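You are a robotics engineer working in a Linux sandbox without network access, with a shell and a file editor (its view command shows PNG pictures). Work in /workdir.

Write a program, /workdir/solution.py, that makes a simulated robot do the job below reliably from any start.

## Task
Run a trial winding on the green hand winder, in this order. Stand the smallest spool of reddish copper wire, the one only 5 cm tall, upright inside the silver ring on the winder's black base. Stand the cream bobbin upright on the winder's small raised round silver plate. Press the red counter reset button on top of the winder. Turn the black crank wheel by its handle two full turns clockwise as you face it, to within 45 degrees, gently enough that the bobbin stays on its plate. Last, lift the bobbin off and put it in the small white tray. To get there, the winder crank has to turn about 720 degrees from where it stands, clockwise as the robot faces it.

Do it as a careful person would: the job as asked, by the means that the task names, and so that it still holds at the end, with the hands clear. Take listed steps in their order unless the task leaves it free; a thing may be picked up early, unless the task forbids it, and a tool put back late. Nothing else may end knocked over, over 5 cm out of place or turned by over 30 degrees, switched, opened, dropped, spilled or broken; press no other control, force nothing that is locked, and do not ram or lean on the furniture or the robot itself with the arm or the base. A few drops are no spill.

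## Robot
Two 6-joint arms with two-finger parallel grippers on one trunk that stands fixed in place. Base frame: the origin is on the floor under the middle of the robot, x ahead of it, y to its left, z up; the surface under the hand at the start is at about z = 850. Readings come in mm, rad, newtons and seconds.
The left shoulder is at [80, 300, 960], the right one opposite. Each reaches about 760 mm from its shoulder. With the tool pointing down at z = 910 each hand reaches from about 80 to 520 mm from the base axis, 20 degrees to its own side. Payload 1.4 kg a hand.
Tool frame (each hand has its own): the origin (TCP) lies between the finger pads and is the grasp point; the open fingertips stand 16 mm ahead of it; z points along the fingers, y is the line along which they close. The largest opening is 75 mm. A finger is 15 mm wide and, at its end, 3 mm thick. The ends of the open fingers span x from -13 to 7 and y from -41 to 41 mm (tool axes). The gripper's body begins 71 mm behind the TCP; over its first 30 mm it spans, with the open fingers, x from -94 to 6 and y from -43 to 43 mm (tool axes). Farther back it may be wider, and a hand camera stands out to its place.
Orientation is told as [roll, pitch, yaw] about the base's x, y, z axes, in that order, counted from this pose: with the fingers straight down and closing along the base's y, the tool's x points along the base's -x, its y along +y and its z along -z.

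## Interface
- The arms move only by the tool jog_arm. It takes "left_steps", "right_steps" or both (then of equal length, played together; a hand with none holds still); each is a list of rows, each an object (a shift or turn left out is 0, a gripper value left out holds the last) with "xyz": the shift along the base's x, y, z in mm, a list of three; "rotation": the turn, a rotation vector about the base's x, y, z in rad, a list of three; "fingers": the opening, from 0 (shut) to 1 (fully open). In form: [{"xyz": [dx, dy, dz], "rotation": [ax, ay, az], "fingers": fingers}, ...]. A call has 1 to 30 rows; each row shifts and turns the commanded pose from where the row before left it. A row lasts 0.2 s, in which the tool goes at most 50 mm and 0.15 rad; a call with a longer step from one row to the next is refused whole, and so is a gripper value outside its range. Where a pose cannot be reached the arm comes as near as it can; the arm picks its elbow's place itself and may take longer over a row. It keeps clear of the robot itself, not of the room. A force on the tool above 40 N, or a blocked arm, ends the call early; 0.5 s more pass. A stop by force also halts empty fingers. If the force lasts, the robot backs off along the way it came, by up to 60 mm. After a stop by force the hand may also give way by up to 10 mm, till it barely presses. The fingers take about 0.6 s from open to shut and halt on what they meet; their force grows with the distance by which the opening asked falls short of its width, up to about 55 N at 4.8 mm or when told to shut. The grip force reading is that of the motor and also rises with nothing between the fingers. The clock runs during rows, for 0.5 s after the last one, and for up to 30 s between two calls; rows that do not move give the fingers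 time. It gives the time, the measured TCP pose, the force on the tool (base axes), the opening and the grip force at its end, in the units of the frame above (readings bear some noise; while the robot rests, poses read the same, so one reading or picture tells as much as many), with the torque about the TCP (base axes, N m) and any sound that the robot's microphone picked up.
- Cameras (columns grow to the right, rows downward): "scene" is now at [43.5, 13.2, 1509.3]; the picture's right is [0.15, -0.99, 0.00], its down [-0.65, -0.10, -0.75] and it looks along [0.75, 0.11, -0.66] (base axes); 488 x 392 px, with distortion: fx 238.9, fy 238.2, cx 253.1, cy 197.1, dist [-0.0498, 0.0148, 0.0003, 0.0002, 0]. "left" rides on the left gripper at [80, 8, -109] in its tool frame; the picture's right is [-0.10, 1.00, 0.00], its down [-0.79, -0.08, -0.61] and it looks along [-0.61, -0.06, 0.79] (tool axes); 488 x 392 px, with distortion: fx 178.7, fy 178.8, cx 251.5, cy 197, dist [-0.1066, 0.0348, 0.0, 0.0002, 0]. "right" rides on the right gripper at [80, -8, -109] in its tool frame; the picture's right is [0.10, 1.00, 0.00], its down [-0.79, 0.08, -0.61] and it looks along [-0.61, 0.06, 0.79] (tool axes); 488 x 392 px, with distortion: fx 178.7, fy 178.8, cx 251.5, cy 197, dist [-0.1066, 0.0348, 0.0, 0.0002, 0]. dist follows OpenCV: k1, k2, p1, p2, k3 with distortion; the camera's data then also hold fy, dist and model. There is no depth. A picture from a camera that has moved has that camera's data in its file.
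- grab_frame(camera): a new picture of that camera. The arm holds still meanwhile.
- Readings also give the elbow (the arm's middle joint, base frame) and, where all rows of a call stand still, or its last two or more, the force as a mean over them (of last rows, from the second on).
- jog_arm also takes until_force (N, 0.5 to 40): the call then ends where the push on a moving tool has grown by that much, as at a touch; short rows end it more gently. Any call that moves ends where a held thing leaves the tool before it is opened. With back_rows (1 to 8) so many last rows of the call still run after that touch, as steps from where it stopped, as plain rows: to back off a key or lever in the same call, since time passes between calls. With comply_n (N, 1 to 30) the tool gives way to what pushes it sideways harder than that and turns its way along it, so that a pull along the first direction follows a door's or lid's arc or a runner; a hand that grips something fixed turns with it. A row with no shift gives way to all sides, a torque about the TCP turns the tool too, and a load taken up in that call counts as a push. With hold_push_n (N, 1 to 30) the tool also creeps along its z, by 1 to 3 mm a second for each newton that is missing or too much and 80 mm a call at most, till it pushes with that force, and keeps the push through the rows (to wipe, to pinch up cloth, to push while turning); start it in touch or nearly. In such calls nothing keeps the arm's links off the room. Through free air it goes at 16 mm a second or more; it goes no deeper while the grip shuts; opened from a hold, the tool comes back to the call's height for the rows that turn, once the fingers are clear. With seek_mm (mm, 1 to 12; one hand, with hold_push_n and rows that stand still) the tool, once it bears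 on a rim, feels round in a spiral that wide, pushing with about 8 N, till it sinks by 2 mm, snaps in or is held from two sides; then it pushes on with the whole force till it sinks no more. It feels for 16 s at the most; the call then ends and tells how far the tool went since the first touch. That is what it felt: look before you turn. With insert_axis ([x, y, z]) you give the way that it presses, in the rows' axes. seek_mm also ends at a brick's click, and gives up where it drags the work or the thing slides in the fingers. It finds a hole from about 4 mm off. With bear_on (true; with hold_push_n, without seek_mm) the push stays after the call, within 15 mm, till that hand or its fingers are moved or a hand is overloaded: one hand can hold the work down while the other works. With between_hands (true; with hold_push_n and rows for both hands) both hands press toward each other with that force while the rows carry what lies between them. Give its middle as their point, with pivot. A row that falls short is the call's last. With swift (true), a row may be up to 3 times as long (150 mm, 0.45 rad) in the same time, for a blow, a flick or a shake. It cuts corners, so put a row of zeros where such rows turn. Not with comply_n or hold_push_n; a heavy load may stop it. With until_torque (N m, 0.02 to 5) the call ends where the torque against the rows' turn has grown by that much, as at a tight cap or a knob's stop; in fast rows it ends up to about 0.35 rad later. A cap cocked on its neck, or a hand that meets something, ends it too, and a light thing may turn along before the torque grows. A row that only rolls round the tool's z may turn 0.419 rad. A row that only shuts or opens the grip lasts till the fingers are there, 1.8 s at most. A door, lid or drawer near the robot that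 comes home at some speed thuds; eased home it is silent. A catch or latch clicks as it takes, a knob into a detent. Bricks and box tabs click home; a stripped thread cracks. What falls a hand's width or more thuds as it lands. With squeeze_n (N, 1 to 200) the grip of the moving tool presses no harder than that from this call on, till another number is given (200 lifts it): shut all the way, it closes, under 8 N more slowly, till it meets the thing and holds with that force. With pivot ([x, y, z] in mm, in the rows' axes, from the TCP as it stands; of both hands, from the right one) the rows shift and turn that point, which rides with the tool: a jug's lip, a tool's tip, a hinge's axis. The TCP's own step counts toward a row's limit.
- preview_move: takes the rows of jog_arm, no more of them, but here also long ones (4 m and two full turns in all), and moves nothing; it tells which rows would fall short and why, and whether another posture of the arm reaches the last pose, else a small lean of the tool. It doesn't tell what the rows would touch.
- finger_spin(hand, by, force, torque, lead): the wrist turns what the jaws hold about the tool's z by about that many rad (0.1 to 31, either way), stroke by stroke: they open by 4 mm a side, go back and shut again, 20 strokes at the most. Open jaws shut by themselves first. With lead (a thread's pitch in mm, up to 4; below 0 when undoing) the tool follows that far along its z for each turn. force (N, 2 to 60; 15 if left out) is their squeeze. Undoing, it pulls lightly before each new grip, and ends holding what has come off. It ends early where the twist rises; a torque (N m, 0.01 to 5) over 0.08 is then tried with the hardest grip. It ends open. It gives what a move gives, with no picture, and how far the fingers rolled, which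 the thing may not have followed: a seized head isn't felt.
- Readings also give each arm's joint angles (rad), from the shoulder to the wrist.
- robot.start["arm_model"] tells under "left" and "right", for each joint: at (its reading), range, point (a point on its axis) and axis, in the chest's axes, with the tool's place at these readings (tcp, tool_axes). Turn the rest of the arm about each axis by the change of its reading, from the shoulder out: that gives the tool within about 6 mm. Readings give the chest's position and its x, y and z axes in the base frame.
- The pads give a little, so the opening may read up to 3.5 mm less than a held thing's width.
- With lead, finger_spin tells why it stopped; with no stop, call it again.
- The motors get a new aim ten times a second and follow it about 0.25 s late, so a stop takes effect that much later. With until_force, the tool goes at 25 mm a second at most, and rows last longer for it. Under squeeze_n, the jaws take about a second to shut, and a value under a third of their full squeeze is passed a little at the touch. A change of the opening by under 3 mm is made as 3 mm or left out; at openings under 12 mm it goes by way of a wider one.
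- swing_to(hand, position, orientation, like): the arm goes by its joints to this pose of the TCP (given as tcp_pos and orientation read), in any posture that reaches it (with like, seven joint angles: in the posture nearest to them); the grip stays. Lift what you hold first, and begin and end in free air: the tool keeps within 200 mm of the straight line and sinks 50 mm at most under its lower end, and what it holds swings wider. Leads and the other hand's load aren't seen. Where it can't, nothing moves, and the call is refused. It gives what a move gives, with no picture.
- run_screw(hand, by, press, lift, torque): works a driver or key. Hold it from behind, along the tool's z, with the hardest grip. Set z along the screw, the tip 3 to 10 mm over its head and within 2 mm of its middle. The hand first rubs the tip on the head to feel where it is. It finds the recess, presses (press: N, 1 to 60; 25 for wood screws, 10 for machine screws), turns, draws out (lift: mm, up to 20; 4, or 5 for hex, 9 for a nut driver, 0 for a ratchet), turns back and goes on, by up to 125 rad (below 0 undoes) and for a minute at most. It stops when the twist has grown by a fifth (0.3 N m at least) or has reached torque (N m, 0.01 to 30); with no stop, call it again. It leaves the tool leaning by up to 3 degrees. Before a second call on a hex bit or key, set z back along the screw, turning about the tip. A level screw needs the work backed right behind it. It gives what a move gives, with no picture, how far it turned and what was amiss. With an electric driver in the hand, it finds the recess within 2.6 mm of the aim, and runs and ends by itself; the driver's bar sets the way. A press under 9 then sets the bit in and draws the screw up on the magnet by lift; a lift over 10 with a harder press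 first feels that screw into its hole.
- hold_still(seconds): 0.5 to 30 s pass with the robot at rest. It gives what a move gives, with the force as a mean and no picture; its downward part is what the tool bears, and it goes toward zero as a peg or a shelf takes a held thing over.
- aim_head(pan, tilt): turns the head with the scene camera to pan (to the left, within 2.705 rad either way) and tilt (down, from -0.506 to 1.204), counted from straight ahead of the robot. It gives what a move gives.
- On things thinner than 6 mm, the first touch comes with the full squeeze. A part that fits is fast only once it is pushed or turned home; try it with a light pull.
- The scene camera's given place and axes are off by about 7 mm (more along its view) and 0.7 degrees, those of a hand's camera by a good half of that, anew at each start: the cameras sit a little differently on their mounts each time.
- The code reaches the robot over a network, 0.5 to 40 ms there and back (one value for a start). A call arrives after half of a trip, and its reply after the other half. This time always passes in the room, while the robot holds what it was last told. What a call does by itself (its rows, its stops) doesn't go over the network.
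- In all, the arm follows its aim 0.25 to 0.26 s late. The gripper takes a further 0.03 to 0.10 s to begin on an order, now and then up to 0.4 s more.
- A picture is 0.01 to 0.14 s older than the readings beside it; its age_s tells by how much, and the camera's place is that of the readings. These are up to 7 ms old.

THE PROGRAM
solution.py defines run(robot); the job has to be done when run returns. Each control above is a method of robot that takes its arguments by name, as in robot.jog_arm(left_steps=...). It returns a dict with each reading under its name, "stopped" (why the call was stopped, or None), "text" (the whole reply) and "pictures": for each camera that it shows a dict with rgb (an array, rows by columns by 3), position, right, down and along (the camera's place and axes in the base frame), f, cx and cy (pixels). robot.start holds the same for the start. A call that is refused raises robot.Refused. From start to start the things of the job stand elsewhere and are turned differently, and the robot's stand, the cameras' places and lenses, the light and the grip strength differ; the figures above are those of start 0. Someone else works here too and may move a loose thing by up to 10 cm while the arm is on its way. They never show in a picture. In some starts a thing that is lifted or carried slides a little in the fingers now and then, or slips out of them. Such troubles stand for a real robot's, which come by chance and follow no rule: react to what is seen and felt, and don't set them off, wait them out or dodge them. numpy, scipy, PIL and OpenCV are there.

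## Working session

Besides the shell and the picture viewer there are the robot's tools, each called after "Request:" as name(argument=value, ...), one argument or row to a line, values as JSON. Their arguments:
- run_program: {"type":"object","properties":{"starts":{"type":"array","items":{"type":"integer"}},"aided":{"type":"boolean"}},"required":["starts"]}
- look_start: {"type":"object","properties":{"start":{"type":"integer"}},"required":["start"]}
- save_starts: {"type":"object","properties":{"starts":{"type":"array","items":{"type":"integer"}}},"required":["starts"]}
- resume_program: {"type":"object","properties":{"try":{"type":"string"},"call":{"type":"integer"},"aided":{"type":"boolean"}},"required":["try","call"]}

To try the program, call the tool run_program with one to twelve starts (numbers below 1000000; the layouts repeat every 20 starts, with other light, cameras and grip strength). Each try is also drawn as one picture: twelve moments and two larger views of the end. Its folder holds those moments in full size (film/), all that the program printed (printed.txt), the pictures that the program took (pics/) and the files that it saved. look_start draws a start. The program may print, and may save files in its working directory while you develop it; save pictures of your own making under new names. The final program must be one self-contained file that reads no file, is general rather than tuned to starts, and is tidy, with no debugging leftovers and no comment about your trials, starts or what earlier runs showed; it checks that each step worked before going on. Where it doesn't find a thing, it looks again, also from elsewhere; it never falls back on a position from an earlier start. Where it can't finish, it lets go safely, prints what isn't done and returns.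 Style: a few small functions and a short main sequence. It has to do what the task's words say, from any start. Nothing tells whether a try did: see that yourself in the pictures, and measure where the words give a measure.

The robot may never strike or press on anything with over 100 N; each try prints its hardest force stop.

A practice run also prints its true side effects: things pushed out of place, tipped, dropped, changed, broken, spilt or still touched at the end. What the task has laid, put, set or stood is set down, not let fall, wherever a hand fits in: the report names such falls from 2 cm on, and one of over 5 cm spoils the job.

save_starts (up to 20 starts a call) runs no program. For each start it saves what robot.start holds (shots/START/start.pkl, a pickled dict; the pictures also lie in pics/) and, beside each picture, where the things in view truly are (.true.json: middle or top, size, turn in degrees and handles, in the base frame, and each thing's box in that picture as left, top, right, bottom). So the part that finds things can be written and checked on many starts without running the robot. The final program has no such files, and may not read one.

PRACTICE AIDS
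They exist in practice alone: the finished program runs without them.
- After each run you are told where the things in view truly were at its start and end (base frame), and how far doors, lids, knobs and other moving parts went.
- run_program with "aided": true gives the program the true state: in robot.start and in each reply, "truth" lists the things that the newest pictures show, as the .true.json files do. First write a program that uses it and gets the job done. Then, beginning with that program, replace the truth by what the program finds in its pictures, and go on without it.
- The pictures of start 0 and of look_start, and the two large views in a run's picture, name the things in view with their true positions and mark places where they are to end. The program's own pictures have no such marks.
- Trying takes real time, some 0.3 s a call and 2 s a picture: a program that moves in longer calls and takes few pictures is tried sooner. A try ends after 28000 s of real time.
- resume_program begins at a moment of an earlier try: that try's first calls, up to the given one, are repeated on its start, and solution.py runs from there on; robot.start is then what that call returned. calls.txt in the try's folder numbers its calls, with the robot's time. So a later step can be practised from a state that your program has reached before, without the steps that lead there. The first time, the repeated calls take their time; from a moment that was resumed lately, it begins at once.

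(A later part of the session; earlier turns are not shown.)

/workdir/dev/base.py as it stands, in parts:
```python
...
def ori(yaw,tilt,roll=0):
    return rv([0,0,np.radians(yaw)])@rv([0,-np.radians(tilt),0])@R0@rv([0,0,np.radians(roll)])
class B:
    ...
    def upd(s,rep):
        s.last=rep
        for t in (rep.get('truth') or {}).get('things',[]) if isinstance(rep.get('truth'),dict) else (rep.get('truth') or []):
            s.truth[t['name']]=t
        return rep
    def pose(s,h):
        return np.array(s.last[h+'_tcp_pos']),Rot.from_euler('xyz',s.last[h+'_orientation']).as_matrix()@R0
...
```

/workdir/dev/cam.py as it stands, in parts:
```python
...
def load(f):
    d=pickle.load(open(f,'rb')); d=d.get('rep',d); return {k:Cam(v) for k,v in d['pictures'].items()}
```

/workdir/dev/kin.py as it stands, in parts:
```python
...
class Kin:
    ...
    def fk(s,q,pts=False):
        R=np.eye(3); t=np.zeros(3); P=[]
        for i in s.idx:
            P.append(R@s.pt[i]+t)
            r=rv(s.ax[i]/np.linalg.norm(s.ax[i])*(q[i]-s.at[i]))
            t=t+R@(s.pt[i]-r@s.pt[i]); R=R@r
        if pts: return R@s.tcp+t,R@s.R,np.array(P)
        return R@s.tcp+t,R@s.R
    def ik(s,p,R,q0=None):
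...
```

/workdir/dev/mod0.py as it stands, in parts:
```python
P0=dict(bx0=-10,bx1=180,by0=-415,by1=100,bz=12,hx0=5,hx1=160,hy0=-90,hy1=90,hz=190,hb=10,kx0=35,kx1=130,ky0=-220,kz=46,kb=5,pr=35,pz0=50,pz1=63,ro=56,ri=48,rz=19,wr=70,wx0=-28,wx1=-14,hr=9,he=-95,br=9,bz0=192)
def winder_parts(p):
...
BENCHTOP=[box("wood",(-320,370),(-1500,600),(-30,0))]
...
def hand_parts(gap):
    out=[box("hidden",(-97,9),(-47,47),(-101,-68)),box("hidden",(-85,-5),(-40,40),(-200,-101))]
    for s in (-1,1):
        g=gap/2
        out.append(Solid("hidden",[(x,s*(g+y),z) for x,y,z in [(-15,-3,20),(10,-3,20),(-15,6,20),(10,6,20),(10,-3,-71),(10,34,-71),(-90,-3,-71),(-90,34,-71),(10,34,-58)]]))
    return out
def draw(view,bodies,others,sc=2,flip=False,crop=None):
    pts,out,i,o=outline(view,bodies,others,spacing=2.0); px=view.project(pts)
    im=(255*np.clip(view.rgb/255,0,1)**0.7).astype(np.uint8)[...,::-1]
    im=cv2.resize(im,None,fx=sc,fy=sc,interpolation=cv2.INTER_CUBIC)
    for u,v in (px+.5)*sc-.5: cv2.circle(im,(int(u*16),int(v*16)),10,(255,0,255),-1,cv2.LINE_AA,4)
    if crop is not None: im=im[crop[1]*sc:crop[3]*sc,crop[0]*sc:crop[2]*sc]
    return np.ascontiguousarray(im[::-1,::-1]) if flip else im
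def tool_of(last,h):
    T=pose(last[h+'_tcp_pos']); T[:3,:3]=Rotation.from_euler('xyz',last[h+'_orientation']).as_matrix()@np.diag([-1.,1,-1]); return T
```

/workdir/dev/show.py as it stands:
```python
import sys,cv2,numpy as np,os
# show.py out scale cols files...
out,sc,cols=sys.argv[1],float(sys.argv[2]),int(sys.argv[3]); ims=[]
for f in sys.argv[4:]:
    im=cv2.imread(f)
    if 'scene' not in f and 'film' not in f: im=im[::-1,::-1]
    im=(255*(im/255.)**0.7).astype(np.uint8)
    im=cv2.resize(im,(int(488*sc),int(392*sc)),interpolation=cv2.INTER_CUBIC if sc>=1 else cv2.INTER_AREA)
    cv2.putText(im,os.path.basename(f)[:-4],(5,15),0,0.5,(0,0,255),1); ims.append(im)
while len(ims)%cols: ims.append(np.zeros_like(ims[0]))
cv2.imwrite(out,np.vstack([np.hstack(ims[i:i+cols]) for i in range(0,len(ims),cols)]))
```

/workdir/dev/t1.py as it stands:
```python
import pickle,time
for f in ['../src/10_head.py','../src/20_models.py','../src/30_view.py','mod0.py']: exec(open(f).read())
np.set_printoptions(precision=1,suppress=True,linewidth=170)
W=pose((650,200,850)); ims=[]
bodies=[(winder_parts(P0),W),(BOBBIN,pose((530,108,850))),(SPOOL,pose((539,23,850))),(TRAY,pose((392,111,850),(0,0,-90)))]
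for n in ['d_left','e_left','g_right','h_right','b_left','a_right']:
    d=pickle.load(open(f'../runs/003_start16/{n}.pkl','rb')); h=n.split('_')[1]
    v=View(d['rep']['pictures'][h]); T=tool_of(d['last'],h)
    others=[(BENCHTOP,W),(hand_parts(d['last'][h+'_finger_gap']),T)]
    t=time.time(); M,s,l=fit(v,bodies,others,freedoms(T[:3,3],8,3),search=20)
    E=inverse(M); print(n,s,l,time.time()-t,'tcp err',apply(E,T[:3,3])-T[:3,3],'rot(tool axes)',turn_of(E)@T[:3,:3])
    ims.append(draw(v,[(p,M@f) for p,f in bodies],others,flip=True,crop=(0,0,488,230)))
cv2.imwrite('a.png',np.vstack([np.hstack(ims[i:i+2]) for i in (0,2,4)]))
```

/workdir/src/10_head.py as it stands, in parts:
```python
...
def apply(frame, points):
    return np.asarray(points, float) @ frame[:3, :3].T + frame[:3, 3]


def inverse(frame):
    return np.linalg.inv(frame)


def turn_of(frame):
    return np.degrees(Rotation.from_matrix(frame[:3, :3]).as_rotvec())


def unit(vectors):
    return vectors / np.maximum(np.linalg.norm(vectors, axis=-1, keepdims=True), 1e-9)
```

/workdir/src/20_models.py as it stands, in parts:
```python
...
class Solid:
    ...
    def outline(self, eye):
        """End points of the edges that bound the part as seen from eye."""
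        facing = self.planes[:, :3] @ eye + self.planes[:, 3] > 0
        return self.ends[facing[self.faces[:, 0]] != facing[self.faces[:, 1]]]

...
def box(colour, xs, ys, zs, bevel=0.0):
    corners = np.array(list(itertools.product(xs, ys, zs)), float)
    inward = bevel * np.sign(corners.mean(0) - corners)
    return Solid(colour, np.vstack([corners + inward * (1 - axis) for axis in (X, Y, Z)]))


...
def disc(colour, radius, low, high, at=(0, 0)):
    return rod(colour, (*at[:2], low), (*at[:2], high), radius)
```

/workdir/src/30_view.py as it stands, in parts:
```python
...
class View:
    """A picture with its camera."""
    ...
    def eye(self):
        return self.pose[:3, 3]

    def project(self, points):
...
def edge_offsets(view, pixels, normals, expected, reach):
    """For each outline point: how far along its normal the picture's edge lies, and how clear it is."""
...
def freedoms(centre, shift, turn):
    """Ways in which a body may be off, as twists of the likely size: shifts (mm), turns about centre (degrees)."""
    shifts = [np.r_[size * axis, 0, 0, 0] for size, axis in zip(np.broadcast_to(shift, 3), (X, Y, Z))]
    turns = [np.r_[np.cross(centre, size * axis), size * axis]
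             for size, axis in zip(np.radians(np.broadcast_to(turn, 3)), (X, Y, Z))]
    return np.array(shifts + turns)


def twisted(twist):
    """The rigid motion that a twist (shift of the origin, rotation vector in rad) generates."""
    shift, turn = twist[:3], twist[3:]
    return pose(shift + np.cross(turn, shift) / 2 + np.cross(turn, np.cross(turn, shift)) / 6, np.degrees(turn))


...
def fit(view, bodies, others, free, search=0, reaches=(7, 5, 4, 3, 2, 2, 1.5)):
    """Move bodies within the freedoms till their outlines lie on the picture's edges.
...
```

```bash
cd /workdir; head -36 runs/004_start2/printed.txt | cut -c1-150; d=runs/004_start2; python3 dev/show.py dev/a.png 1 3 $d/b_right.png $d/c_right.png $d/e_right.png $d/b_left.png $d/c_left.png $d/e_left.png $d/g_left.png $d/g_right.png $d/e_scene.png
```

```text
right go [ 330. -300. 1020.] err [-1.3 -1.2 -1.5] [ 0.  -0.1  0.1] F [-6.2, -1.0, -4.6] gap 75.1 None t 1.5 []
left go [ 400.  300. 1020.] err [ -0.9   2.2 -12.2] [-0.1 -0.4  0.1] F [0.3, 0.0, -1.0] gap 75.1 None t 3.1 []
right go [ 600. -100. 1040.] err [-2.1 -2.7  1.2] [ 0.1  0.9 -0.4] F [-6.2, -2.8, -2.4] gap 75.1 None t 6.0 []
right go [ 700.   10. 1010.] err [4.1 1.4 6.6] [ 0.6 -1.6 -0.4] F [-14.5, -8.0, -3.4] gap 75.1 None t 7.7 []
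right go [720.  20. 990.] err [-0.4  0.6 -1.4] [-0.5  0.4  0.1] F [-15.1, -7.4, -1.6] gap 75.1 None t 9.1 []
  step [0, 0, 0] 1 {} -> [-0.2  0.  -0.4] at [719.4  20.6 988.2] [ -0.9 -75.3  27. ] F [-10.4, -6.2, -2.2] None 9.8
  step [0, 0, 2] 1 {} -> [0.4 0.3 6.2] at [719.8  20.9 994.4] [ -0.9 -75.6  27. ] F [-12.5, -5.8, -1.1] None 10.6
  step [0, 0, 2] 1 {} -> [-0.4 -0.2  7.7] at [ 719.4   20.7 1002.1] [ -1.  -76.1  27.1] F [-10.0, -6.1, -1.6] None 11.3
  step [0, 0, 2] 1 {} -> [ 1.   0.6 -4.6] at [720.4  21.3 997.5] [ -0.9 -75.6  27.1] F [5.8, 2.4, 0.6] None 12.0
  step [0, 0, 2] 1 {} -> [-0.6 -0.1  3.9] at [ 719.8   21.2 1001.4] [ -0.9 -75.8  27.1] F [-14.0, -7.5, -2.7] None 12.7
  step [0, 0, -2] 1 {} -> [ 0.2  0.  -5.7] at [720.   21.2 995.7] [ -0.9 -75.2  27. ] F [-11.4, -5.8, -1.8] None 13.4
  step [0, 0, -2] 1 {} -> [  0.2  -0.4 -21.1] at [720.2  20.8 974.6] [ -0.8 -73.4  26.9] F [12.9, 5.4, -0.2] None 14.2
  step [0, 0, -2] 1 {} -> [-0.1  0.3 -7.5] at [720.1  21.1 967.1] [ -0.7 -72.9  26.9] F [10.9, 4.4, 0.2] None 14.9
  step [0, 0, -2] 1 {} -> [-0.2  0.1  4.7] at [719.9  21.2 971.8] [ -0.8 -73.4  26.9] F [14.2, 6.0, 0.2] None 15.6
  step [0, -2, 0] 1 {} -> [-0.3 -1.2 -1.6] at [719.6  20.  970.2] [ -0.6 -73.3  26.9] F [11.3, 5.9, 0.8] None 16.3
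  step [0, -2, 0] 1 {} -> [-0.3 -2.   0. ] at [719.3  18.  970.2] [ -0.6 -73.3  26.7] F [4.0, 1.3, -1.0] None 17.1
  step [0, -2, 0] 1 {} -> [-1.1 -0.5  0.8] at [718.2  17.5 971. ] [ -0.4 -73.4  26.7] F [-0.3, -1.0, -0.7] None 17.8
  step [0, 2, 0] 1 {} -> [0.1 1.2 5.9] at [718.3  18.7 976.9] [ -0.5 -74.   26.8] F [-5.4, -1.8, -1.0] None 18.5
  step [0, 2, 0] 1 {} -> [ 1.3  1.8 14.7] at [719.6  20.5 991.6] [ -0.6 -75.7  27. ] F [-11.6, -6.0, -0.6] None 19.2
  step [0, 2, 0] 1 {} -> [ 0.   1.2 -1.3] at [719.6  21.7 990.3] [ -0.6 -75.5  27. ] F [-13.1, -6.7, -1.6] None 20.0
  step [0, 2, 0] 1 {} -> [1.1 1.8 1.1] at [720.7  23.5 991.4] [ -0.6 -75.7  27.1] F [-14.1, -6.9, -1.1] None 20.7
  step [-2, 0, 0] 1 {} -> [ -2.4  -0.3 -23.1] at [718.3  23.2 968.3] [ -0.4 -73.1  27. ] F [15.8, 7.4, 0.0] None 21.4
  step [-2, 0, 0] 1 {} -> [-1.8  0.2  3.2] at [716.5  23.4 971.5] [ -0.5 -73.5  27.1] F [12.8, 5.8, 0.9] None 22.1
  step [-2, 0, 0] 1 {} -> [-2.4  0.2 -0.1] at [714.1  23.6 971.4] [ -0.5 -73.4  27.2] F [15.5, 7.0, 0.3] None 23.1
  step [2, 0, 0] 1 {} -> [ 1.2  0.  11.8] at [715.3  23.6 983.2] [ -0.6 -74.7  27.2] F [-13.0, -7.3, -2.2] None 23.8
  step [2, 0, 0] 1 {} -> [1.2 0.7 5.9] at [716.5  24.3 989.1] [ -0.6 -75.3  27.3] F [-14.8, -7.7, -2.8] None 24.5
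  step [2, 0, 0] 1 {} -> [2.3 0.3 1.4] at [718.8  24.6 990.5] [ -0.6 -75.5  27.3] F [-14.6, -6.5, -1.7] None 25.2
  step [2, 0, 0] 1 {} -> [2.2 0.6 4.7] at [721.   25.2 995.2] [ -0.7 -76.1  27.3] F [-14.1, -6.0, -0.4] None 25.9
right go [ 640. -150. 1020.] err [  0.9   3.7 -19.7] [-0.7  2.7  0.2] F [11.0, 2.7, 1.3] gap 75.1 None t 28.0 []
right go [ 700. -140.  970.] err [ 0.3 -0.6 18.5] [ 0.6 -2.5 -0.2] F [-10.1, -1.6, -1.2] gap 75.1 None t 29.1 []
right go [ 560. -150. 1040.] err [  2.3  -5.3 -13.9] [-0.1  1.1 -0.7] F [8.5, 1.7, 3.0] gap 75.1 None t 30.7 []
right go [ 520. -250.  960.] err [-2.7  4.6  0.4] [-0.2  0.8  1.2] F [7.9, 1.1, 1.6] gap 75.1 None t 32.2 []
right go [ 500. -250. 1000.] err [-1.2 -0.1  2.8] [-0.1 -1.   0.2] F [-10.8, -0.8, -6.3] gap 75.1 None t 33.8 []
right go [ 480. -150. 1020.] err [ 1.5 -3.3 -3.4] [-0.5  0.8 -1.3] F [1.6, -0.1, 1.6] gap 75.1 None t 35.5 []
right go [520. -20. 960.] err [-5.   0.3  4.9] [-0.  -0.4  0.8] F [-3.6, -3.4, -0.6] gap 75.1 None t 37.1 []
right go [ 480. -250. 1050.] err [ 4.5  1.3 -7.1] [-0.   0.4  0.3] F [-2.4, 1.8, -4.2] gap 75.1 None t 39.5 []
```

View /workdir/dev/a.png

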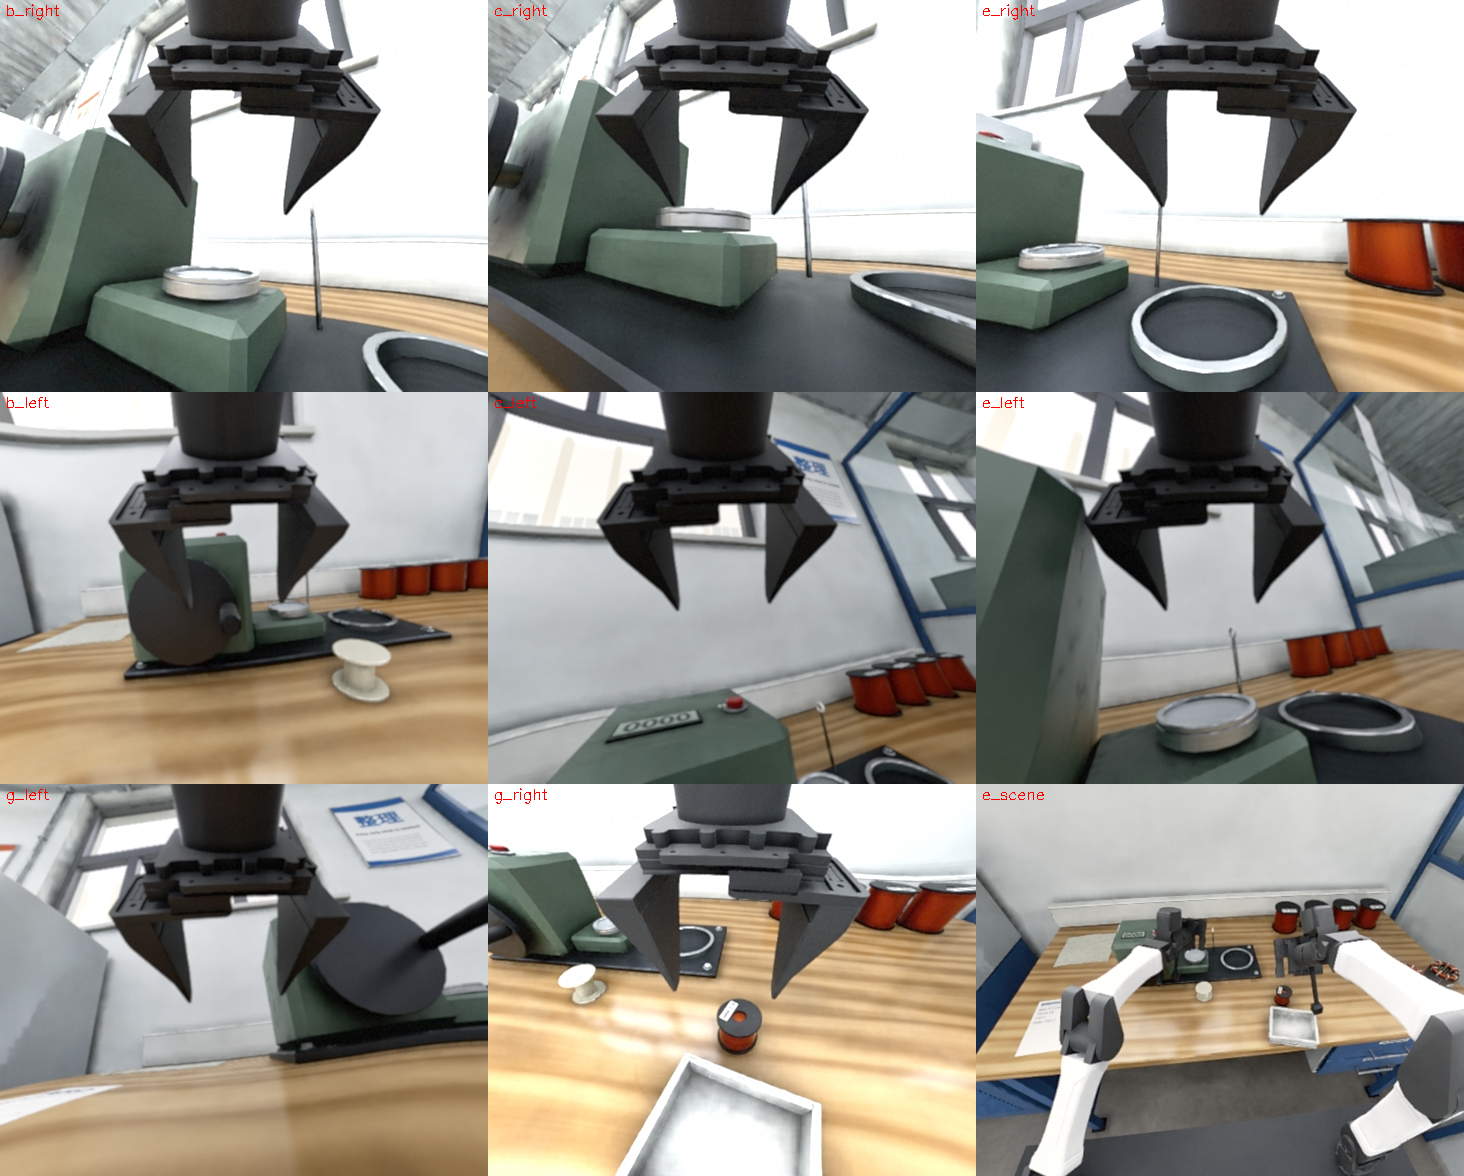

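```bash
cd /workdir
cat > dev/e3.py <<'E'
def run(robot):
    b=B(robot); log=[]
    h='right'
    cmd=list(b.pose(h))
    def st(d,n=1,R=None,hold=0,**kw):
        w=np.zeros(3) if R is None else Rot.from_matrix(R@cmd[1].T).as_rotvec()
        rows=[{'xyz':list(map(float,np.array(d)/n)),'rotation':list(map(float,w/n))}]*n+[{'xyz':[0,0,0]}]*hold
        r=b.upd(robot.jog_arm(right_steps=rows,**kw))
        cmd[0]=cmd[0]+d
        if R is not None: cmd[1]=R
        log.append(dict(d=d,n=n,hold=hold,kw=kw,cp=cmd[0].copy(),cR=cmd[1].copy(),rep={k:v for k,v in r.items() if k!='pictures'}))
    def to(p,R,n): st(np.array(p)-cmd[0],n,R)
    def still(t):
        r=b.upd(robot.hold_still(seconds=t)); log.append(dict(d='still',n=t,hold=0,kw={},cp=cmd[0].copy(),cR=cmd[1].copy(),rep={k:v for k,v in r.items() if k!='pictures'}))
    st([0,0,150],6)
    for p,R in (([760,-300,1040],ori(0,75)),([600,-300,1040],ori(0,55))):
        to(p,R,25); still(1); still(2)
        for d in [[0,0,0]]+[[0,0,2]]*4+[[0,0,-2]]*6+[[-2,0,0]]*4+[[2,0,0]]*5+[[0,2,0]]*3+[[0,-2,0]]*4: st(d)
        for d in [[0,0,-20],[0,0,-10],[0,0,-5],[0,0,35],[-20,0,0],[0,0,-20],[20,0,0],[0,0,20]]: st(d,5,hold=0); st([0,0,0],3)
    pickle.dump(log,open('log.pkl','wb'))
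E
cat dev/base.py dev/e3.py > solution.py
cat > dev/an3.py <<'E'
import sys; from kin import *
np.set_printoptions(precision=1,suppress=True,linewidth=170,sign=' ')
K=Kin(pickle.load(open(f'../shots/{sys.argv[2]}/start.pkl','rb')),'right'); q=None; q0=None
for e in pickle.load(open(sys.argv[1],'rb')):
    r=e['rep']; qm=np.array(r['right_joint angles']); q,err=K.ik(e['cp'],e['cR'],qm)
    i=[0,1,3,4,5,6]
    print('%-14s'%(e['d'] if isinstance(e['d'],str) else np.round(e['d']).astype(int).tolist()),e['n'],'dqc',np.round(1000*(q-(q if q0 is None else q0))[[1,3,4]]).astype(int),'q-qc',np.round(1000*(qm-q)[i]).astype(int),'e',np.array(r['right_tcp_pos'])-e['cp'],'F',np.round(r['right_force']).astype(int),'el %.2f'%q[3],r['time_s']); q0=q
E
```

```text
(no output)
```

Request:
run_program(
  starts=[2],
  aided=true,
)

```text
start 2: the program ran to its end; ended at 103 s after 93 calls; force stops 0; side effects: none; picture: runs/005_start2/film.png
truly, at the start (base frame, mm): copper wire spool middle [527.0, -267.0, 875.0], turned 157.0 degrees; spool stand top [740.0, -135.0, 862.0], turned -90.0 degrees; coil bobbin middle [577.0, 4.0, 872.0], turned 53.0 degrees; winder plate top [730.0, 30.0, 912.0], turned -90.0 degrees; counter reset button middle [700.0, 145.0, 1047.0], slid to -0.0 (shut 0.0, open 4.0); winder crank middle [622.0, 194.0, 945.0], turned to 0.0 degrees (shut 0.0, open 360.0); counting tray middle [406.0, -266.0, 867.0], turned 75.0 degrees; winding card middle [510.0, 510.0, 850.0], its own corners [[400.0, 576.0, 850.0], [410.0, 429.0, 850.0], [620.0, 444.0, 850.0], [610.0, 591.0, 850.0]], 100% lying open; winding spindle middle [730.0, 30.0, 908.0], turned to 0.0 degrees (shut 0.0, open 360.0)
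truly, at the end (base frame, mm): copper wire spool middle [527.0, -267.0, 875.0], turned 157.0 degrees; spool stand top [740.0, -135.0, 862.0], turned -90.0 degrees; coil bobbin middle [577.0, 4.0, 872.0], turned 53.0 degrees; winder plate top [730.0, 30.0, 912.0], turned -90.0 degrees; counter reset button middle [700.0, 145.0, 1047.0], slid to -0.0 (shut 0.0, open 4.0); winder crank middle [622.0, 194.0, 945.0], turned to 0.0 degrees (shut 0.0, open 360.0); counting tray middle [406.0, -266.0, 867.0], turned 75.0 degrees; winding card middle [510.0, 510.0, 850.0], its own corners [[400.0, 576.0, 850.0], [410.0, 429.0, 850.0], [620.0, 444.0, 850.0], [610.0, 591.0, 850.0]], 100% lying open; winding spindle middle [730.0, 30.0, 908.0], turned to 0.0 degrees (shut 0.0, open 360.0); copper wire spool middle [968.0, -399.0, 905.0], turned -96.0 degrees
truly, parts that move: counter reset button slides from 0 (shut) to 4 (open) mm: -0 at the start, -0 to -0 on the way, -0 at the end; winder crank turns from 0 (shut) to 360 (open) degrees: 0 at the start, 0 to 0 on the way, 0 at the end; winding spindle turns from 0 (shut) to 360 (open) degrees: 0 at the start, 0 to 0 on the way, 0 at the end
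```

```bash
cd /workdir/dev; python3 an3.py $(ls -d ../runs/* | tail -1)/log.pkl 2
```

```text
[0, 0, 150]    6 dqc [ 0  0  0] q-qc [ -4  -9  20 -33   0  -2] e [ 3.6 -1.3 -3.3] F [-5  0 -5] el 1.52 1.7
[452, 2, 6]    25 dqc [  822  -703 -1417] q-qc [-2  0 -3  7  2 -3] e [-0.5 -1.5  0.5] F [-16   0  -4] el 0.82 7.3
still          1 dqc [ 0  0  0] q-qc [-2  0 -5  7  2 -3] e [-0.4 -1.4  1. ] F [-12   0  -4] el 0.82 8.8
still          2 dqc [ 0  0  0] q-qc [-2  0 -5  7  2 -3] e [-0.3 -1.4  1.4] F [-12   0  -4] el 0.82 11.3
[0, 0, 0]      1 dqc [ 0  0  0] q-qc [-2  0 -7  7  2 -3] e [-0.3 -1.4  1.5] F [-12   0  -4] el 0.82 12.0
[0, 0, 2]      1 dqc [  1 -10   9] q-qc [-2 -3 -7  7  2 -3] e [-0.2 -1.9  4. ] F [-9  0 -2] el 0.80 12.7
[0, 0, 2]      1 dqc [  1 -11   9] q-qc [-2 -5 -9  3  2 -3] e [-0.2 -1.4  6. ] F [-9  1 -3] el 0.79 13.5
[0, 0, 2]      1 dqc [  2 -11   9] q-qc [-2 -3 -8  3  2 -3] e [ 0.2 -1.1  5.5] F [-16   0  -4] el 0.78 14.3
[0, 0, 2]      1 dqc [  2 -11   9] q-qc [-2 -5 -1  1  2 -3] e [-0.3 -1.1  3. ] F [-9  0 -2] el 0.77 15.0
[0, 0, -2]     1 dqc [-2 11 -9] q-qc [ -2  -1 -13  11   2  -3] e [-0.1 -1.5  5.1] F [-3  1 -1] el 0.78 15.7
[0, 0, -2]     1 dqc [-2 11 -9] q-qc [ -2   2 -28  20   2  -3] e [ 0.2 -1.3  7.1] F [ 2  0  1] el 0.79 16.4
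[0, 0, -2]     1 dqc [-1 11 -9] q-qc [ -2   7 -18  21   2  -3] e [-0.3 -1.  -1.5] F [ 4  0  1] el 0.80 17.2
[0, 0, -2]     1 dqc [-1 10 -9] q-qc [  0   8 -26  24   2  -3] e [ 0.2 -1.1  1.2] F [ 3 -1  2] el 0.82 17.9
[0, 0, -2]     1 dqc [-1 10 -9] q-qc [  0  11 -24  25   2  -3] e [ 0.4 -0.8 -2.7] F [ 4  0  2] el 0.83 18.6
[0, 0, -2]     1 dqc [-1 10 -9] q-qc [  0  16 -22  21   2  -3] e [ 0.5 -0.7 -5.3] F [ 6  0  2] el 0.83 19.3
[-2, 0, 0]     1 dqc [-13  24 -11] q-qc [ -2  28 -21  22   2  -3] e [  1.7  -1.1 -13.5] F [ 9  0  1] el 0.86 20.1
[-2, 0, 0]     1 dqc [-13  23 -10] q-qc [ -2  26 -22  22   2  -3] e [  1.4  -1.1 -12.2] F [11 -1  2] el 0.88 20.8
[-2, 0, 0]     1 dqc [-12  22 -10] q-qc [  0  25 -17  18   2  -3] e [  1.3  -0.8 -12.6] F [ 10   0   1] el 0.90 21.5
[-2, 0, 0]     1 dqc [-12  22 -10] q-qc [  0  23 -18  19   2  -3] e [  1.4  -0.8 -12.2] F [10 -1  0] el 0.93 22.2
[2, 0, 0]      1 dqc [ 12 -22  10] q-qc [ 0  9  3  5  2 -3] e [-0.4 -0.9 -9. ] F [-5 -1 -3] el 0.90 23.0
[2, 0, 0]      1 dqc [ 12 -22  10] q-qc [ 0 -6  5  1  2 -3] e [-0.8 -0.8  1. ] F [-8  0 -2] el 0.88 23.7
[2, 0, 0]      1 dqc [ 13 -23  10] q-qc [-2 -9  1 -2  2 -3] e [-0.4 -1.2  6.1] F [-10   0  -2] el 0.86 24.4
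[2, 0, 0]      1 dqc [ 13 -24  11] q-qc [ 0 -5 -4  1  2 -3] e [ 0.  -0.7  5.3] F [-8  0 -2] el 0.83 25.1
[2, 0, 0]      1 dqc [ 14 -25  11] q-qc [-2 -6 -2 -4  2 -3] e [ 0.  -1.   5.2] F [-13  -1  -3] el 0.81 25.9
[0, 2, 0]      1 dqc [ 0  0  0] q-qc [ -4  -1 -12   3  -1  -4] e [ 0.5 -1.8  6. ] F [-8 -1  0] el 0.81 26.7
[0, 2, 0]      1 dqc [ 0  0  0] q-qc [ -5  -1 -11   3  -4  -5] e [ 0.4 -1.9  5.6] F [-7 -1 -1] el 0.81 27.4
[0, 2, 0]      1 dqc [ 0  0  0] q-qc [ -4  -2 -11   4  -3  -6] e [ 0.4 -1.9  5.7] F [-4  0 -1] el 0.81 28.1
[0, -2, 0]     1 dqc [ 0  0  0] q-qc [ -1  -1 -14   5   0  -5] e [ 0.4 -0.1  5.8] F [-2  0  0] el 0.81 28.8
[0, -2, 0]     1 dqc [ 0  0  0] q-qc [  1  -1 -14   5   2  -4] e [ 0.8  0.6  5.8] F [ 0  0  0] el 0.81 29.6
[0, -2, 0]     1 dqc [ 0  0  0] q-qc [  3  -1 -12   5   5  -3] e [ 0.5  1.1  5.6] F [-4  1 -1] el 0.81 30.3
[0, -2, 0]     1 dqc [ 0  0  0] q-qc [  5   1 -14   5   7  -2] e [ 0.6  2.4  5.9] F [ 2  0  1] el 0.81 31.0
[0, 0, -20]    5 dqc [ -5  89 -84] q-qc [  5  20 -18  20   7  -2] e [ 0.7  2.  -9.2] F [ 8  0  1] el 0.90 32.5
[0, 0, 0]      3 dqc [ 0  0  0] q-qc [  5  20 -16  18   7  -2] e [ 0.8  2.  -9.4] F [ 8  0  1] el 0.90 33.7
[0, 0, -10]    5 dqc [  1  37 -39] q-qc [  3  22 -30  24   7  -2] e [ 1.9  1.9 -6.3] F [ 6  1  1] el 0.94 35.2
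[0, 0, 0]      3 dqc [ 0  0  0] q-qc [  3  22 -28  26   7  -2] e [ 1.8  1.8 -6.2] F [ 7  0  2] el 0.94 36.3
[0, 0, -5]     5 dqc [  1  17 -19] q-qc [  3  22 -23  22   7  -2] e [ 1.4  1.7 -9.1] F [ 7  0  1] el 0.95 37.8
[0, 0, 0]      3 dqc [ 0  0  0] q-qc [  3  22 -23  22   7  -2] e [ 1.4  1.7 -9.1] F [ 8  0  1] el 0.95 39.0
[0, 0, 35]     5 dqc [   3 -144  141] q-qc [ 3 -3 -9  2  7 -2] e [ 0.3  1.3  5.3] F [-12   1  -3] el 0.81 40.5
[0, 0, 0]      3 dqc [ 0  0  0] q-qc [  3  -1 -11   3   7  -2] e [ 0.4  1.4  5.4] F [-10   0  -2] el 0.81 41.6
[-20, 0, 0]    5 dqc [-121  217  -96] q-qc [  3  23 -24  25   7  -2] e [  1.7   1.  -10.1] F [ 9  0  2] el 1.03 43.1
[0, 0, 0]      3 dqc [ 0  0  0] q-qc [  3  23 -24  25   7  -2] e [  1.7   1.  -10.2] F [ 7  0  1] el 1.03 44.2
[0, 0, -20]    5 dqc [  5  70 -75] q-qc [  1  25 -12  16   6  -2] e [  1.3   0.9 -14.1] F [ 8  1  0] el 1.10 45.8
[0, 0, 0]      3 dqc [ 0  0  0] q-qc [  1  25 -12  16   6  -2] e [  1.2   0.8 -14. ] F [ 8  2  1] el 1.10 46.9
[20, 0, 0]     5 dqc [ 110 -198   87] q-qc [  1 -15  12  -8   6  -2] e [-1.3  0.5  5.6] F [-16   0  -3] el 0.90 48.5
[0, 0, 0]      3 dqc [ 0  0  0] q-qc [  1 -13  10  -8   6  -2] e [-1.2  0.6  5.8] F [-9  0 -2] el 0.90 49.6
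[0, 0, 20]     5 dqc [  5 -89  84] q-qc [ 1 -6 -5  0  6 -2] e [-0.3  0.8  7. ] F [-6  1 -1] el 0.81 51.2
[0, 0, 0]      3 dqc [ 0  0  0] q-qc [ 1 -6 -5  2  6 -2] e [-0.2  0.7  6.8] F [-8  0 -2] el 0.81 52.3
[-162, 2, 4]   25 dqc [-546  596  299] q-qc [  2  19 -14  -5   0  -2] e [ 4.6  0.4 -2.9] F [ 10   0   2] el 1.41 57.8
still          1 dqc [ 0  0  0] q-qc [  2  19 -12  -5   0  -2] e [ 4.5  1.2 -3.3] F [ 6 -1  2] el 1.41 59.3
still          2 dqc [ 0  0  0] q-qc [  2  17 -12  -5   0  -2] e [ 4.4  1.2 -3.4] F [ 6 -1  2] el 1.41 61.8
[0, 0, 0]      1 dqc [ 0  0  0] q-qc [  2  17 -12  -5   0  -2] e [ 4.3  1.2 -3.4] F [ 6  0  1] el 1.41 62.5
[0, 0, 2]      1 dqc [ 0 -8  8] q-qc [ 3 15 -4 -6  2 -2] e [ 3.   1.8 -5.6] F [-2  0 -2] el 1.40 63.3
[0, 0, 2]      1 dqc [ 0 -8  8] q-qc [ 3 15  4 -5  2 -2] e [ 1.5  1.4 -8.6] F [ 0 -1 -3] el 1.39 64.0
[0, 0, 2]      1 dqc [ 0 -9  8] q-qc [ 3 14  4 -3  2 -2] e [ 0.9  1.  -8.8] F [ 0  1 -3] el 1.38 64.7
[0, 0, 2]      1 dqc [ 1 -9  8] q-qc [ 2 14  3 -2  0 -2] e [ 1.3  1.3 -7.7] F [-2  0 -2] el 1.37 65.4
[0, 0, -2]     1 dqc [-1  9 -8] q-qc [ 2 14 -6  6  0 -2] e [ 1.4  1.3 -5.6] F [ 2  0  0] el 1.38 66.2
[0, 0, -2]     1 dqc [ 0  9 -8] q-qc [  3  15 -15  12   0  -2] e [ 1.5  1.3 -3.7] F [ 4  1  1] el 1.39 66.9
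[0, 0, -2]     1 dqc [ 0  8 -8] q-qc [  2  15 -13  15   0  -2] e [ 0.9  0.8 -4.9] F [ 4  1  1] el 1.40 67.6
[0, 0, -2]     1 dqc [ 0  8 -8] q-qc [  2  15 -16  14   0  -2] e [ 1.1  0.6 -4.2] F [ 4  0  1] el 1.41 68.3
[0, 0, -2]     1 dqc [ 0  8 -8] q-qc [  2  16 -16  13   2  -2] e [ 1.2  1.  -4.3] F [ 6  1  3] el 1.41 69.1
[0, 0, -2]     1 dqc [ 0  8 -8] q-qc [  2  16 -19  14   0  -2] e [ 1.7  1.1 -3.2] F [ 5  0  2] el 1.42 69.8
[-2, 0, 0]     1 dqc [-8 11 -3] q-qc [  2  22 -16  14   0  -2] e [ 2.1  0.8 -7.6] F [ 6  0  2] el 1.43 70.5
[-2, 0, 0]     1 dqc [-8 11 -3] q-qc [  2  20 -13  12   0  -2] e [ 1.6  1.  -6.5] F [ 8  1  2] el 1.44 71.2
[-2, 0, 0]     1 dqc [-8 11 -3] q-qc [  2  19 -13  13   0  -2] e [ 1.6  1.  -6.3] F [ 7  0  2] el 1.46 72.0
[-2, 0, 0]     1 dqc [-8 11 -3] q-qc [  0  20 -16  14   0  -2] e [ 1.8  0.2 -5.9] F [ 9 -1  2] el 1.47 72.7
[2, 0, 0]      1 dqc [  8 -11   3] q-qc [ 2 12 -5  9  2 -2] e [-0.2  1.2 -6.3] F [ 0 -1  0] el 1.46 73.4
[2, 0, 0]      1 dqc [  8 -11   3] q-qc [ 2  4  5  6  0 -2] e [-1.6  0.9 -5.9] F [-4  0 -2] el 1.44 74.1
[2, 0, 0]      1 dqc [  8 -11   3] q-qc [ 2 -4  3  3  0 -2] e [-1.4  0.6 -0.7] F [-7  0 -3] el 1.43 74.8
[2, 0, 0]      1 dqc [  8 -11   3] q-qc [ 2 -8  7 -1  0 -2] e [-2.   0.6  1.3] F [-7  0 -4] el 1.42 75.6
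[2, 0, 0]      1 dqc [  8 -11   3] q-qc [ 2 -9  9 -4  2 -2] e [-1.4  1.3  2. ] F [-5  0 -4] el 1.41 76.3
[0, 2, 0]      1 dqc [ 0  0  0] q-qc [ 0 -4  0 -1 -2 -5] e [ 0.   0.1  2.9] F [-6 -1 -2] el 1.41 77.0
[0, 2, 0]      1 dqc [ 0  0  0] q-qc [-3 -4 -2 -1 -3 -6] e [-0.1 -0.5  3. ] F [-3 -1 -2] el 1.41 77.7
[0, 2, 0]      1 dqc [ 0  0  0] q-qc [-2 -5 -2 -1 -4 -6] e [ 0.1 -0.9  2.9] F [-3  0 -1] el 1.41 78.5
[0, -2, 0]     1 dqc [ 0  0  0] q-qc [ 0 -4 -2 -1 -3 -4] e [ 0.1  0.8  3. ] F [-2 -1  0] el 1.41 79.2
[0, -2, 0]     1 dqc [ 0  0  0] q-qc [ 4 -4 -2 -1  1 -1] e [ 0.1  1.9  3.3] F [-3  0 -1] el 1.41 79.9
[0, -2, 0]     1 dqc [ 0  0  0] q-qc [ 5 -4 -2 -1  3  0] e [ 0.   2.4  3.1] F [-2  0 -1] el 1.41 80.6
[0, -2, 0]     1 dqc [ 0  0  0] q-qc [ 7 -4 -2 -1  7  2] e [ 0.1  3.2  3.2] F [-1  1 -1] el 1.41 81.3
[0, 0, -20]    5 dqc [  2  77 -79] q-qc [  7  -4 -14  17   7   2] e [-0.4  3.   5.9] F [ 1  1  2] el 1.49 82.9
[0, 0, 0]      3 dqc [ 0  0  0] q-qc [  7  -4 -14  17   7   2] e [-0.5  2.9  5.8] F [ 1  0  2] el 1.49 84.0
[0, 0, -10]    5 dqc [  3  35 -39] q-qc [  6  -6 -10  11   7   2] e [-0.3  2.7  5.1] F [ 2  0  2] el 1.52 85.5
[0, 0, 0]      3 dqc [ 0  0  0] q-qc [  6  -6 -10  11   7   2] e [-0.4  2.7  4.9] F [ 1  1  2] el 1.52 86.6
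[0, 0, -5]     5 dqc [  2  17 -19] q-qc [ 6 -8 -9 12  7  2] e [-0.3  2.5  5.7] F [ 4  1  3] el 1.54 88.2
[0, 0, 0]      3 dqc [ 0  0  0] q-qc [ 6 -6 -8 12  7  2] e [-0.5  2.3  4.9] F [ 1  1  2] el 1.54 89.3
[0, 0, 35]     5 dqc [  -7 -129  136] q-qc [ 6 -2 12 -8  7  2] e [-0.7  2.2 -2.5] F [-9  0 -4] el 1.41 90.8
[0, 0, 0]      3 dqc [ 0  0  0] q-qc [ 6 -2 11 -8  7  2] e [-0.3  2.  -1.9] F [-4  0 -2] el 1.41 91.9
[-20, 0, 0]    5 dqc [-81 109 -28] q-qc [  6  18 -15  13   7   3] e [ 1.3  2.4 -5.4] F [ 9  0  2] el 1.52 93.5
[0, 0, 0]      3 dqc [ 0  0  0] q-qc [  6  17 -11  12   7   3] e [ 1.   2.4 -6.5] F [ 5  1  2] el 1.52 94.6
[0, 0, -20]    5 dqc [  4  74 -78] q-qc [  4  13 -13  12   7   3] e [ 0.9  1.9 -3.1] F [ 4  1  2] el 1.59 96.1
[0, 0, 0]      3 dqc [ 0  0  0] q-qc [  4  13 -13  12   7   3] e [ 0.9  1.9 -3.1] F [ 4  2  2] el 1.59 97.2
[20, 0, 0]     5 dqc [  78 -106   28] q-qc [ 4 -9  7 -4  6  2] e [-1.2  1.5  2.8] F [-7  0 -2] el 1.49 98.8
[0, 0, 0]      3 dqc [ 0  0  0] q-qc [ 4 -9  7 -4  6  2] e [-1.2  1.5  2.9] F [-5  1 -2] el 1.49 99.9
[0, 0, 20]     5 dqc [ -2 -77  79] q-qc [ 4 -7  7 -6  6  2] e [-0.5  1.2  1.7] F [-6  0 -2] el 1.41 101.4
[0, 0, 0]      3 dqc [ 0  0  0] q-qc [ 4 -7  7 -6  6  2] e [-0.5  1.2  1.8] F [-4  0 -2] el 1.41 102.5
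```

```bash
cd /workdir/dev; cat > an4.py <<'E'
from kin import *
np.set_printoptions(precision=2,suppress=True,linewidth=170,sign=' ')
K=Kin(pickle.load(open('../shots/2/start.pkl','rb')),'right'); E=[];T=[]
def jac(q):
    p,R=K.fk(q); J=[]
    for i in K.idx:
        d=q.copy(); d[i]+=1e-5; a,b=K.fk(d); J.append(np.r_[(a-p)/1e-5/1000,Rot.from_matrix(b@R.T).as_rotvec()/1e-5])
    return np.array(J)
for e in pickle.load(open('../runs/005_start2/log.pkl','rb')):
    r=e['rep']; qm=np.array(r['right_joint angles']); q,err=K.ik(e['cp'],e['cR'],qm)
    E.append((qm-q)[K.idx]); T.append(jac(qm)@np.r_[r['right_force'],r['right_wrist_torque']])
E=np.array(E);T=np.array(T)
for j in range(6):
    a=np.polyfit(E[:,j],T[:,j],1); print(j,a,np.corrcoef(E[:,j],T[:,j])[0,1],T[:,j].min(),T[:,j].max())
E
python3 an4.py
cat > refine.py <<'E'
import pickle,time,json,glob,os
from scipy.spatial import cKDTree
for f in ['../src/10_head.py','../src/20_models.py','../src/30_view.py','mod0.py']: exec(open(f).read())
np.set_printoptions(precision=1,suppress=True,linewidth=170)
P=dict(P0); P.update(fr=27.5,ft=3,cr=14,sr=28,st=5,sw=24,tx=70,ty=55,tz=35,wx1=-18,pz0=52,pr=34,hx1=165,rz=22)
def parts(p):
    return dict(w=winder_parts(p),b=[disc("cream",p['fr'],0,p['ft']),disc("cream",p['cr'],p['ft'],44-p['ft']),disc("cream",p['fr'],44-p['ft'],44)],
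      s=[disc("black",p['sr'],0,p['st']),disc("red",p['sw'],p['st'],50-p['st']),disc("black",p['sr'],50-p['st'],50)],t=[box("white",(-p['tx'],p['tx']),(-p['ty'],p['ty']),(0,p['tz']))])
def truth(s):
    T={t['name']:t for t in json.load(open(f'../shots/{s}/pics/000_scene.true.json'))['things']}
    f=lambda t:pose((*t['centre'][:2],850),(0,0,t['yaw']))
    return dict(w=pose((*T['winder crank']['pivot'][:2],850)),b=f(T['coil bobbin']),s=f(T['copper wire spool']),t=f(T['counting tray']))
V=[]
for run,s,names in (('003_start16',16,'d_left e_left g_right h_right b_left a_right c_left f_left'),('004_start2',2,'a_right b_right c_right d_right e_right f_right g_right h_right a_left b_left d_left e_left g_left')):
    for n in names.split():
        d=pickle.load(open(f'../runs/{run}/{n}.pkl','rb')); h=n.split('_')[1]; T=tool_of(d['last'],h); F=truth(s)
        V.append(dict(n=run[:3]+n,v=View(d['rep']['pictures'][h]),F=F,T=T,hand=[(hand_parts(75),T)],piv=T[:3,3],M=np.eye(4)))
for s in (1,6,7,9,10,12,14,17):
    v=View(pickle.load(open(f'../shots/{s}/start.pkl','rb'))['pictures']['scene']); V.append(dict(n=f'scene{s}',v=v,F=truth(s),hand=[],piv=v.eye,M=np.eye(4)))
def bod(pp,e): return [(pp[k],e['M']@e['F'][k]) for k in pp]
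def oth(e): return [(BENCHTOP,e['M']@e['F']['w'])]+e['hand']
def geom(v,pts,out):
    px=v.project(pts); al=unit(v.project(pts+0.2*np.cross(unit(pts-v.eye),out))-px); n=al[:,::-1]*[1,-1]; n*=np.sign(((v.project(pts+out)-px)*n).sum(1))[:,None]; return px,n
pp=parts(P)
for e in V:
    e['M'],s,l=fit(e['v'],bod(pp,e),oth(e),freedoms(e['piv'],8,3 if e['hand'] else 1),search=20 if e['hand'] else 8)
N=[k for k in P if k not in('bz','bz0')]
for it,reach in enumerate((4,3,2,2,1.5)):
    pp=parts(P); pert=[parts({**P,k:P[k]+0.5}) for k in N]; n=len(N)+6*len(V); H=np.eye(n)*0.02; g=np.zeros(n); sc=[]
    for i,e in enumerate(V):
        v=e['v']; pts,out,a,b=outline(v,bod(pp,e),oth(e)); px,nr=geom(v,pts,out); off,cl=edge_offsets(v,px,nr,a-b,reach)
        J=np.zeros((len(px),n)); free=freedoms(e['piv'],8,3)
        J[:,len(N)+6*i:len(N)+6*i+6]=np.array([((v.project(pts+0.01*(w[:3]+np.cross(w[3:],pts)))-px)*nr).sum(1)*100 for w in free]).T
        for j,q in enumerate(pert):
            for k in pp:
                for s0,s1 in zip(pp[k],q[k]):
                    if s0.planes.shape==s1.planes.shape and np.allclose(s0.planes,s1.planes): continue
                    Fm=e['M']@e['F'][k]; loc=apply(inverse(Fm),pts); d0=loc@s0.planes[:,:3].T+s0.planes[:,3]; on=(np.abs(d0.max(1))<1e-3)&((d0>-1e-3).sum(1)>=2)
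                    if not on.any(): continue
                    nrm=out[on]@Fm[:3,:3]; mm=np.linalg.norm(nrm,axis=1); u=nrm/mm[:,None]
                    grow=(s1.ends.reshape(-1,3)@u.T).max(0)-(s0.ends.reshape(-1,3)@u.T).max(0)
                    J[on,j]=grow/0.5/mm*((v.project(pts[on]+out[on])-px[on])*nr[on]).sum(1)
        w=cl/(1+(off/(0.35*reach))**2); H+=J.T*w@J; g+=J.T*w@off; sc.append(np.mean(cl*np.exp(-.5*off**2)))
    x=np.linalg.solve(H,g)
    for j,k in enumerate(N): P[k]+=float(np.clip(x[j],-4,4))
    for i,e in enumerate(V): e['M']=twisted(x[len(N)+6*i:len(N)+6*i+6]@freedoms(e['piv'],8,3))@e['M']
    print(it,np.mean(sc))
print({k:round(v,1) for k,v in P.items()}); pickle.dump(P,open('P.pkl','wb'))
for e,s in zip(V,sc):
    E=inverse(e['M']); print(e['n'],'%.2f'%s,apply(E,e['piv'])-e['piv'],turn_of(E)@(e['T'][:3,:3] if e['hand'] else np.eye(3)))
ims=[draw(e['v'],bod(parts(P),e),oth(e),flip=True,crop=(0,0,488,230)) for e in V if e['n'] in('004b_right','004e_right','004e_left','003g_right')]
cv2.imwrite('a.png',np.vstack([np.hstack(ims[i:i+2]) for i in (0,2)]))
E
time python3 refine.py
```

```text
0 [51.25 -0.05] 0.4032600043786409 -0.7462920608225395 1.059346398745735
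1 [-23.38   0.28] -0.39734686941958913 -1.0953181748189467 1.572251253188415
2 [ 117.96    1.15] 0.7547987926726711 -2.5989618933100034 3.2762547921609433
3 [-68.56   0.58] -0.600247203510495 -2.0867266464483087 2.42404697775623
4 [-10.81   0.03] -0.32384176248673985 -0.34002507155370404 0.19607175172201163
5 [ 13.84   0.02] 0.646305671206608 -0.10273604600065264 0.10189685053093442
0 0.35987263534417946
1 0.4222056402084414
2 0.46512958198128407
3 0.48882378594513576
4 0.4949321058443286
{'bx0': -7.9, 'bx1': 188.2, 'by0': -418.7, 'by1': 99.0, 'bz': 12, 'hx0': 0.0, 'hx1': 160.2, 'hy0': -89.8, 'hy1': 89.8, 'hz': 189.9, 'hb': 11.9, 'kx0': 33.7, 'kx1': 128.6, 'ky0': -219.8, 'kz': 49.8, 'kb': 4.2, 'pr': 36.5, 'pz0': 53.4, 'pz1': 66.7, 'ro': 64.1, 'ri': 55.1, 'rz': 23.7, 'wr': 66.7, 'wx0': -29.4, 'wx1': -17.7, 'hr': 8.8, 'he': -93.0, 'br': 7.3, 'bz0': 192, 'fr': 27.5, 'ft': 3.9, 'cr': 15.1, 'sr': 27.2, 'st': 6.0, 'sw': 23.9, 'tx': 72.3, 'ty': 57.6, 'tz': 34.5}
003d_left 0.52 [-1.2  0.1 -3.2] [ 0.9  0.7 -2.5]
003e_left 0.52 [-1.  -0.2 -2.6] [ 0.7  0.7 -2.7]
003g_right 0.50 [-5.4 -4.8 -2.2] [0.1 0.9 2.4]
003h_right 0.50 [-3.9 -5.2 -1.1] [0.3 0.8 2.2]
003b_left 0.59 [-2.8  1.6 -0.2] [ 0.2 -0.4 -3.3]
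003a_right 0.51 [-6.3 -2.2 -3. ] [-0.2  0.7  2.3]
003c_left 0.72 [-1.   4.1 -1.7] [ 0.7 -0.1 -3.3]
003f_left 0.53 [-1.1  2.2 -2.1] [ 0.7  0.5 -2.9]
004a_right 0.62 [ 12.1  -5.1 -29.4] [0.1 5.6 3.7]
004b_right 0.08 [ 8.2 -5.5 -4.2] [ 1.7 -2.   1.4]
004c_right 0.08 [ 9.2 -3.2  7.1] [ 1.  -0.  -1.8]
004d_right 0.07 [-19.5   6.1  11.7] [ 1.4 -5.1  0.9]
004e_right 0.65 [ 12.7  -0.5 -19. ] [0.2 4.4 3.8]
004f_right 0.65 [  6.7  -0.2 -25.2] [-0.2  5.5  3.6]
004g_right 0.68 [ -3.5  -1.1 -18.9] [0.1 5.7 3.8]
004h_right 0.09 [  6.2   8.6 -20.6] [ 2.5  4.1 -1.4]
004a_left 0.41 [-9.2  2.1  2.6] [ 0.2 -0.7  0.7]
004b_left 0.46 [-9.3  2.   2.3] [ 0.2 -0.8  0.9]
004d_left 0.41 [-5.   5.  -2.8] [ 0.3 -0.1  1.1]
004e_left 0.46 [-8.3  2.5 -1.4] [ 0.8 -0.3  1.4]
004g_left 0.52 [-10.9   1.2   0. ] [ 0.2 -0.5  0.5]
scene1 0.61 [-1.2  4.4 -3.8] [ 0.3  0.2 -0.4]
scene6 0.58 [ 2.4  0.9 -1.7] [-0.7 -0.  -0.2]
scene7 0.60 [-8.6 -7.2 -2.7] [ 0.4 -0.4 -0.4]
scene9 0.57 [-8.3 -0.4  1.2] [0.3 0.3 0.3]
scene10 0.58 [-2.8  2.  -5.7] [-0.   0.3  0.7]
scene12 0.60 [ 2.4 -3.2 -2.5] [ 0.  -0.8 -0.1]
scene14 0.62 [-8.8  1.2 -5.5] [ 0.4 -0.1 -0.4]
scene17 0.64 [0.3 8.9 0.5] [-0.1 -0.2  0. ]
real	0m9.999s
user	0m14.057s
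sys	0m0.179s
```

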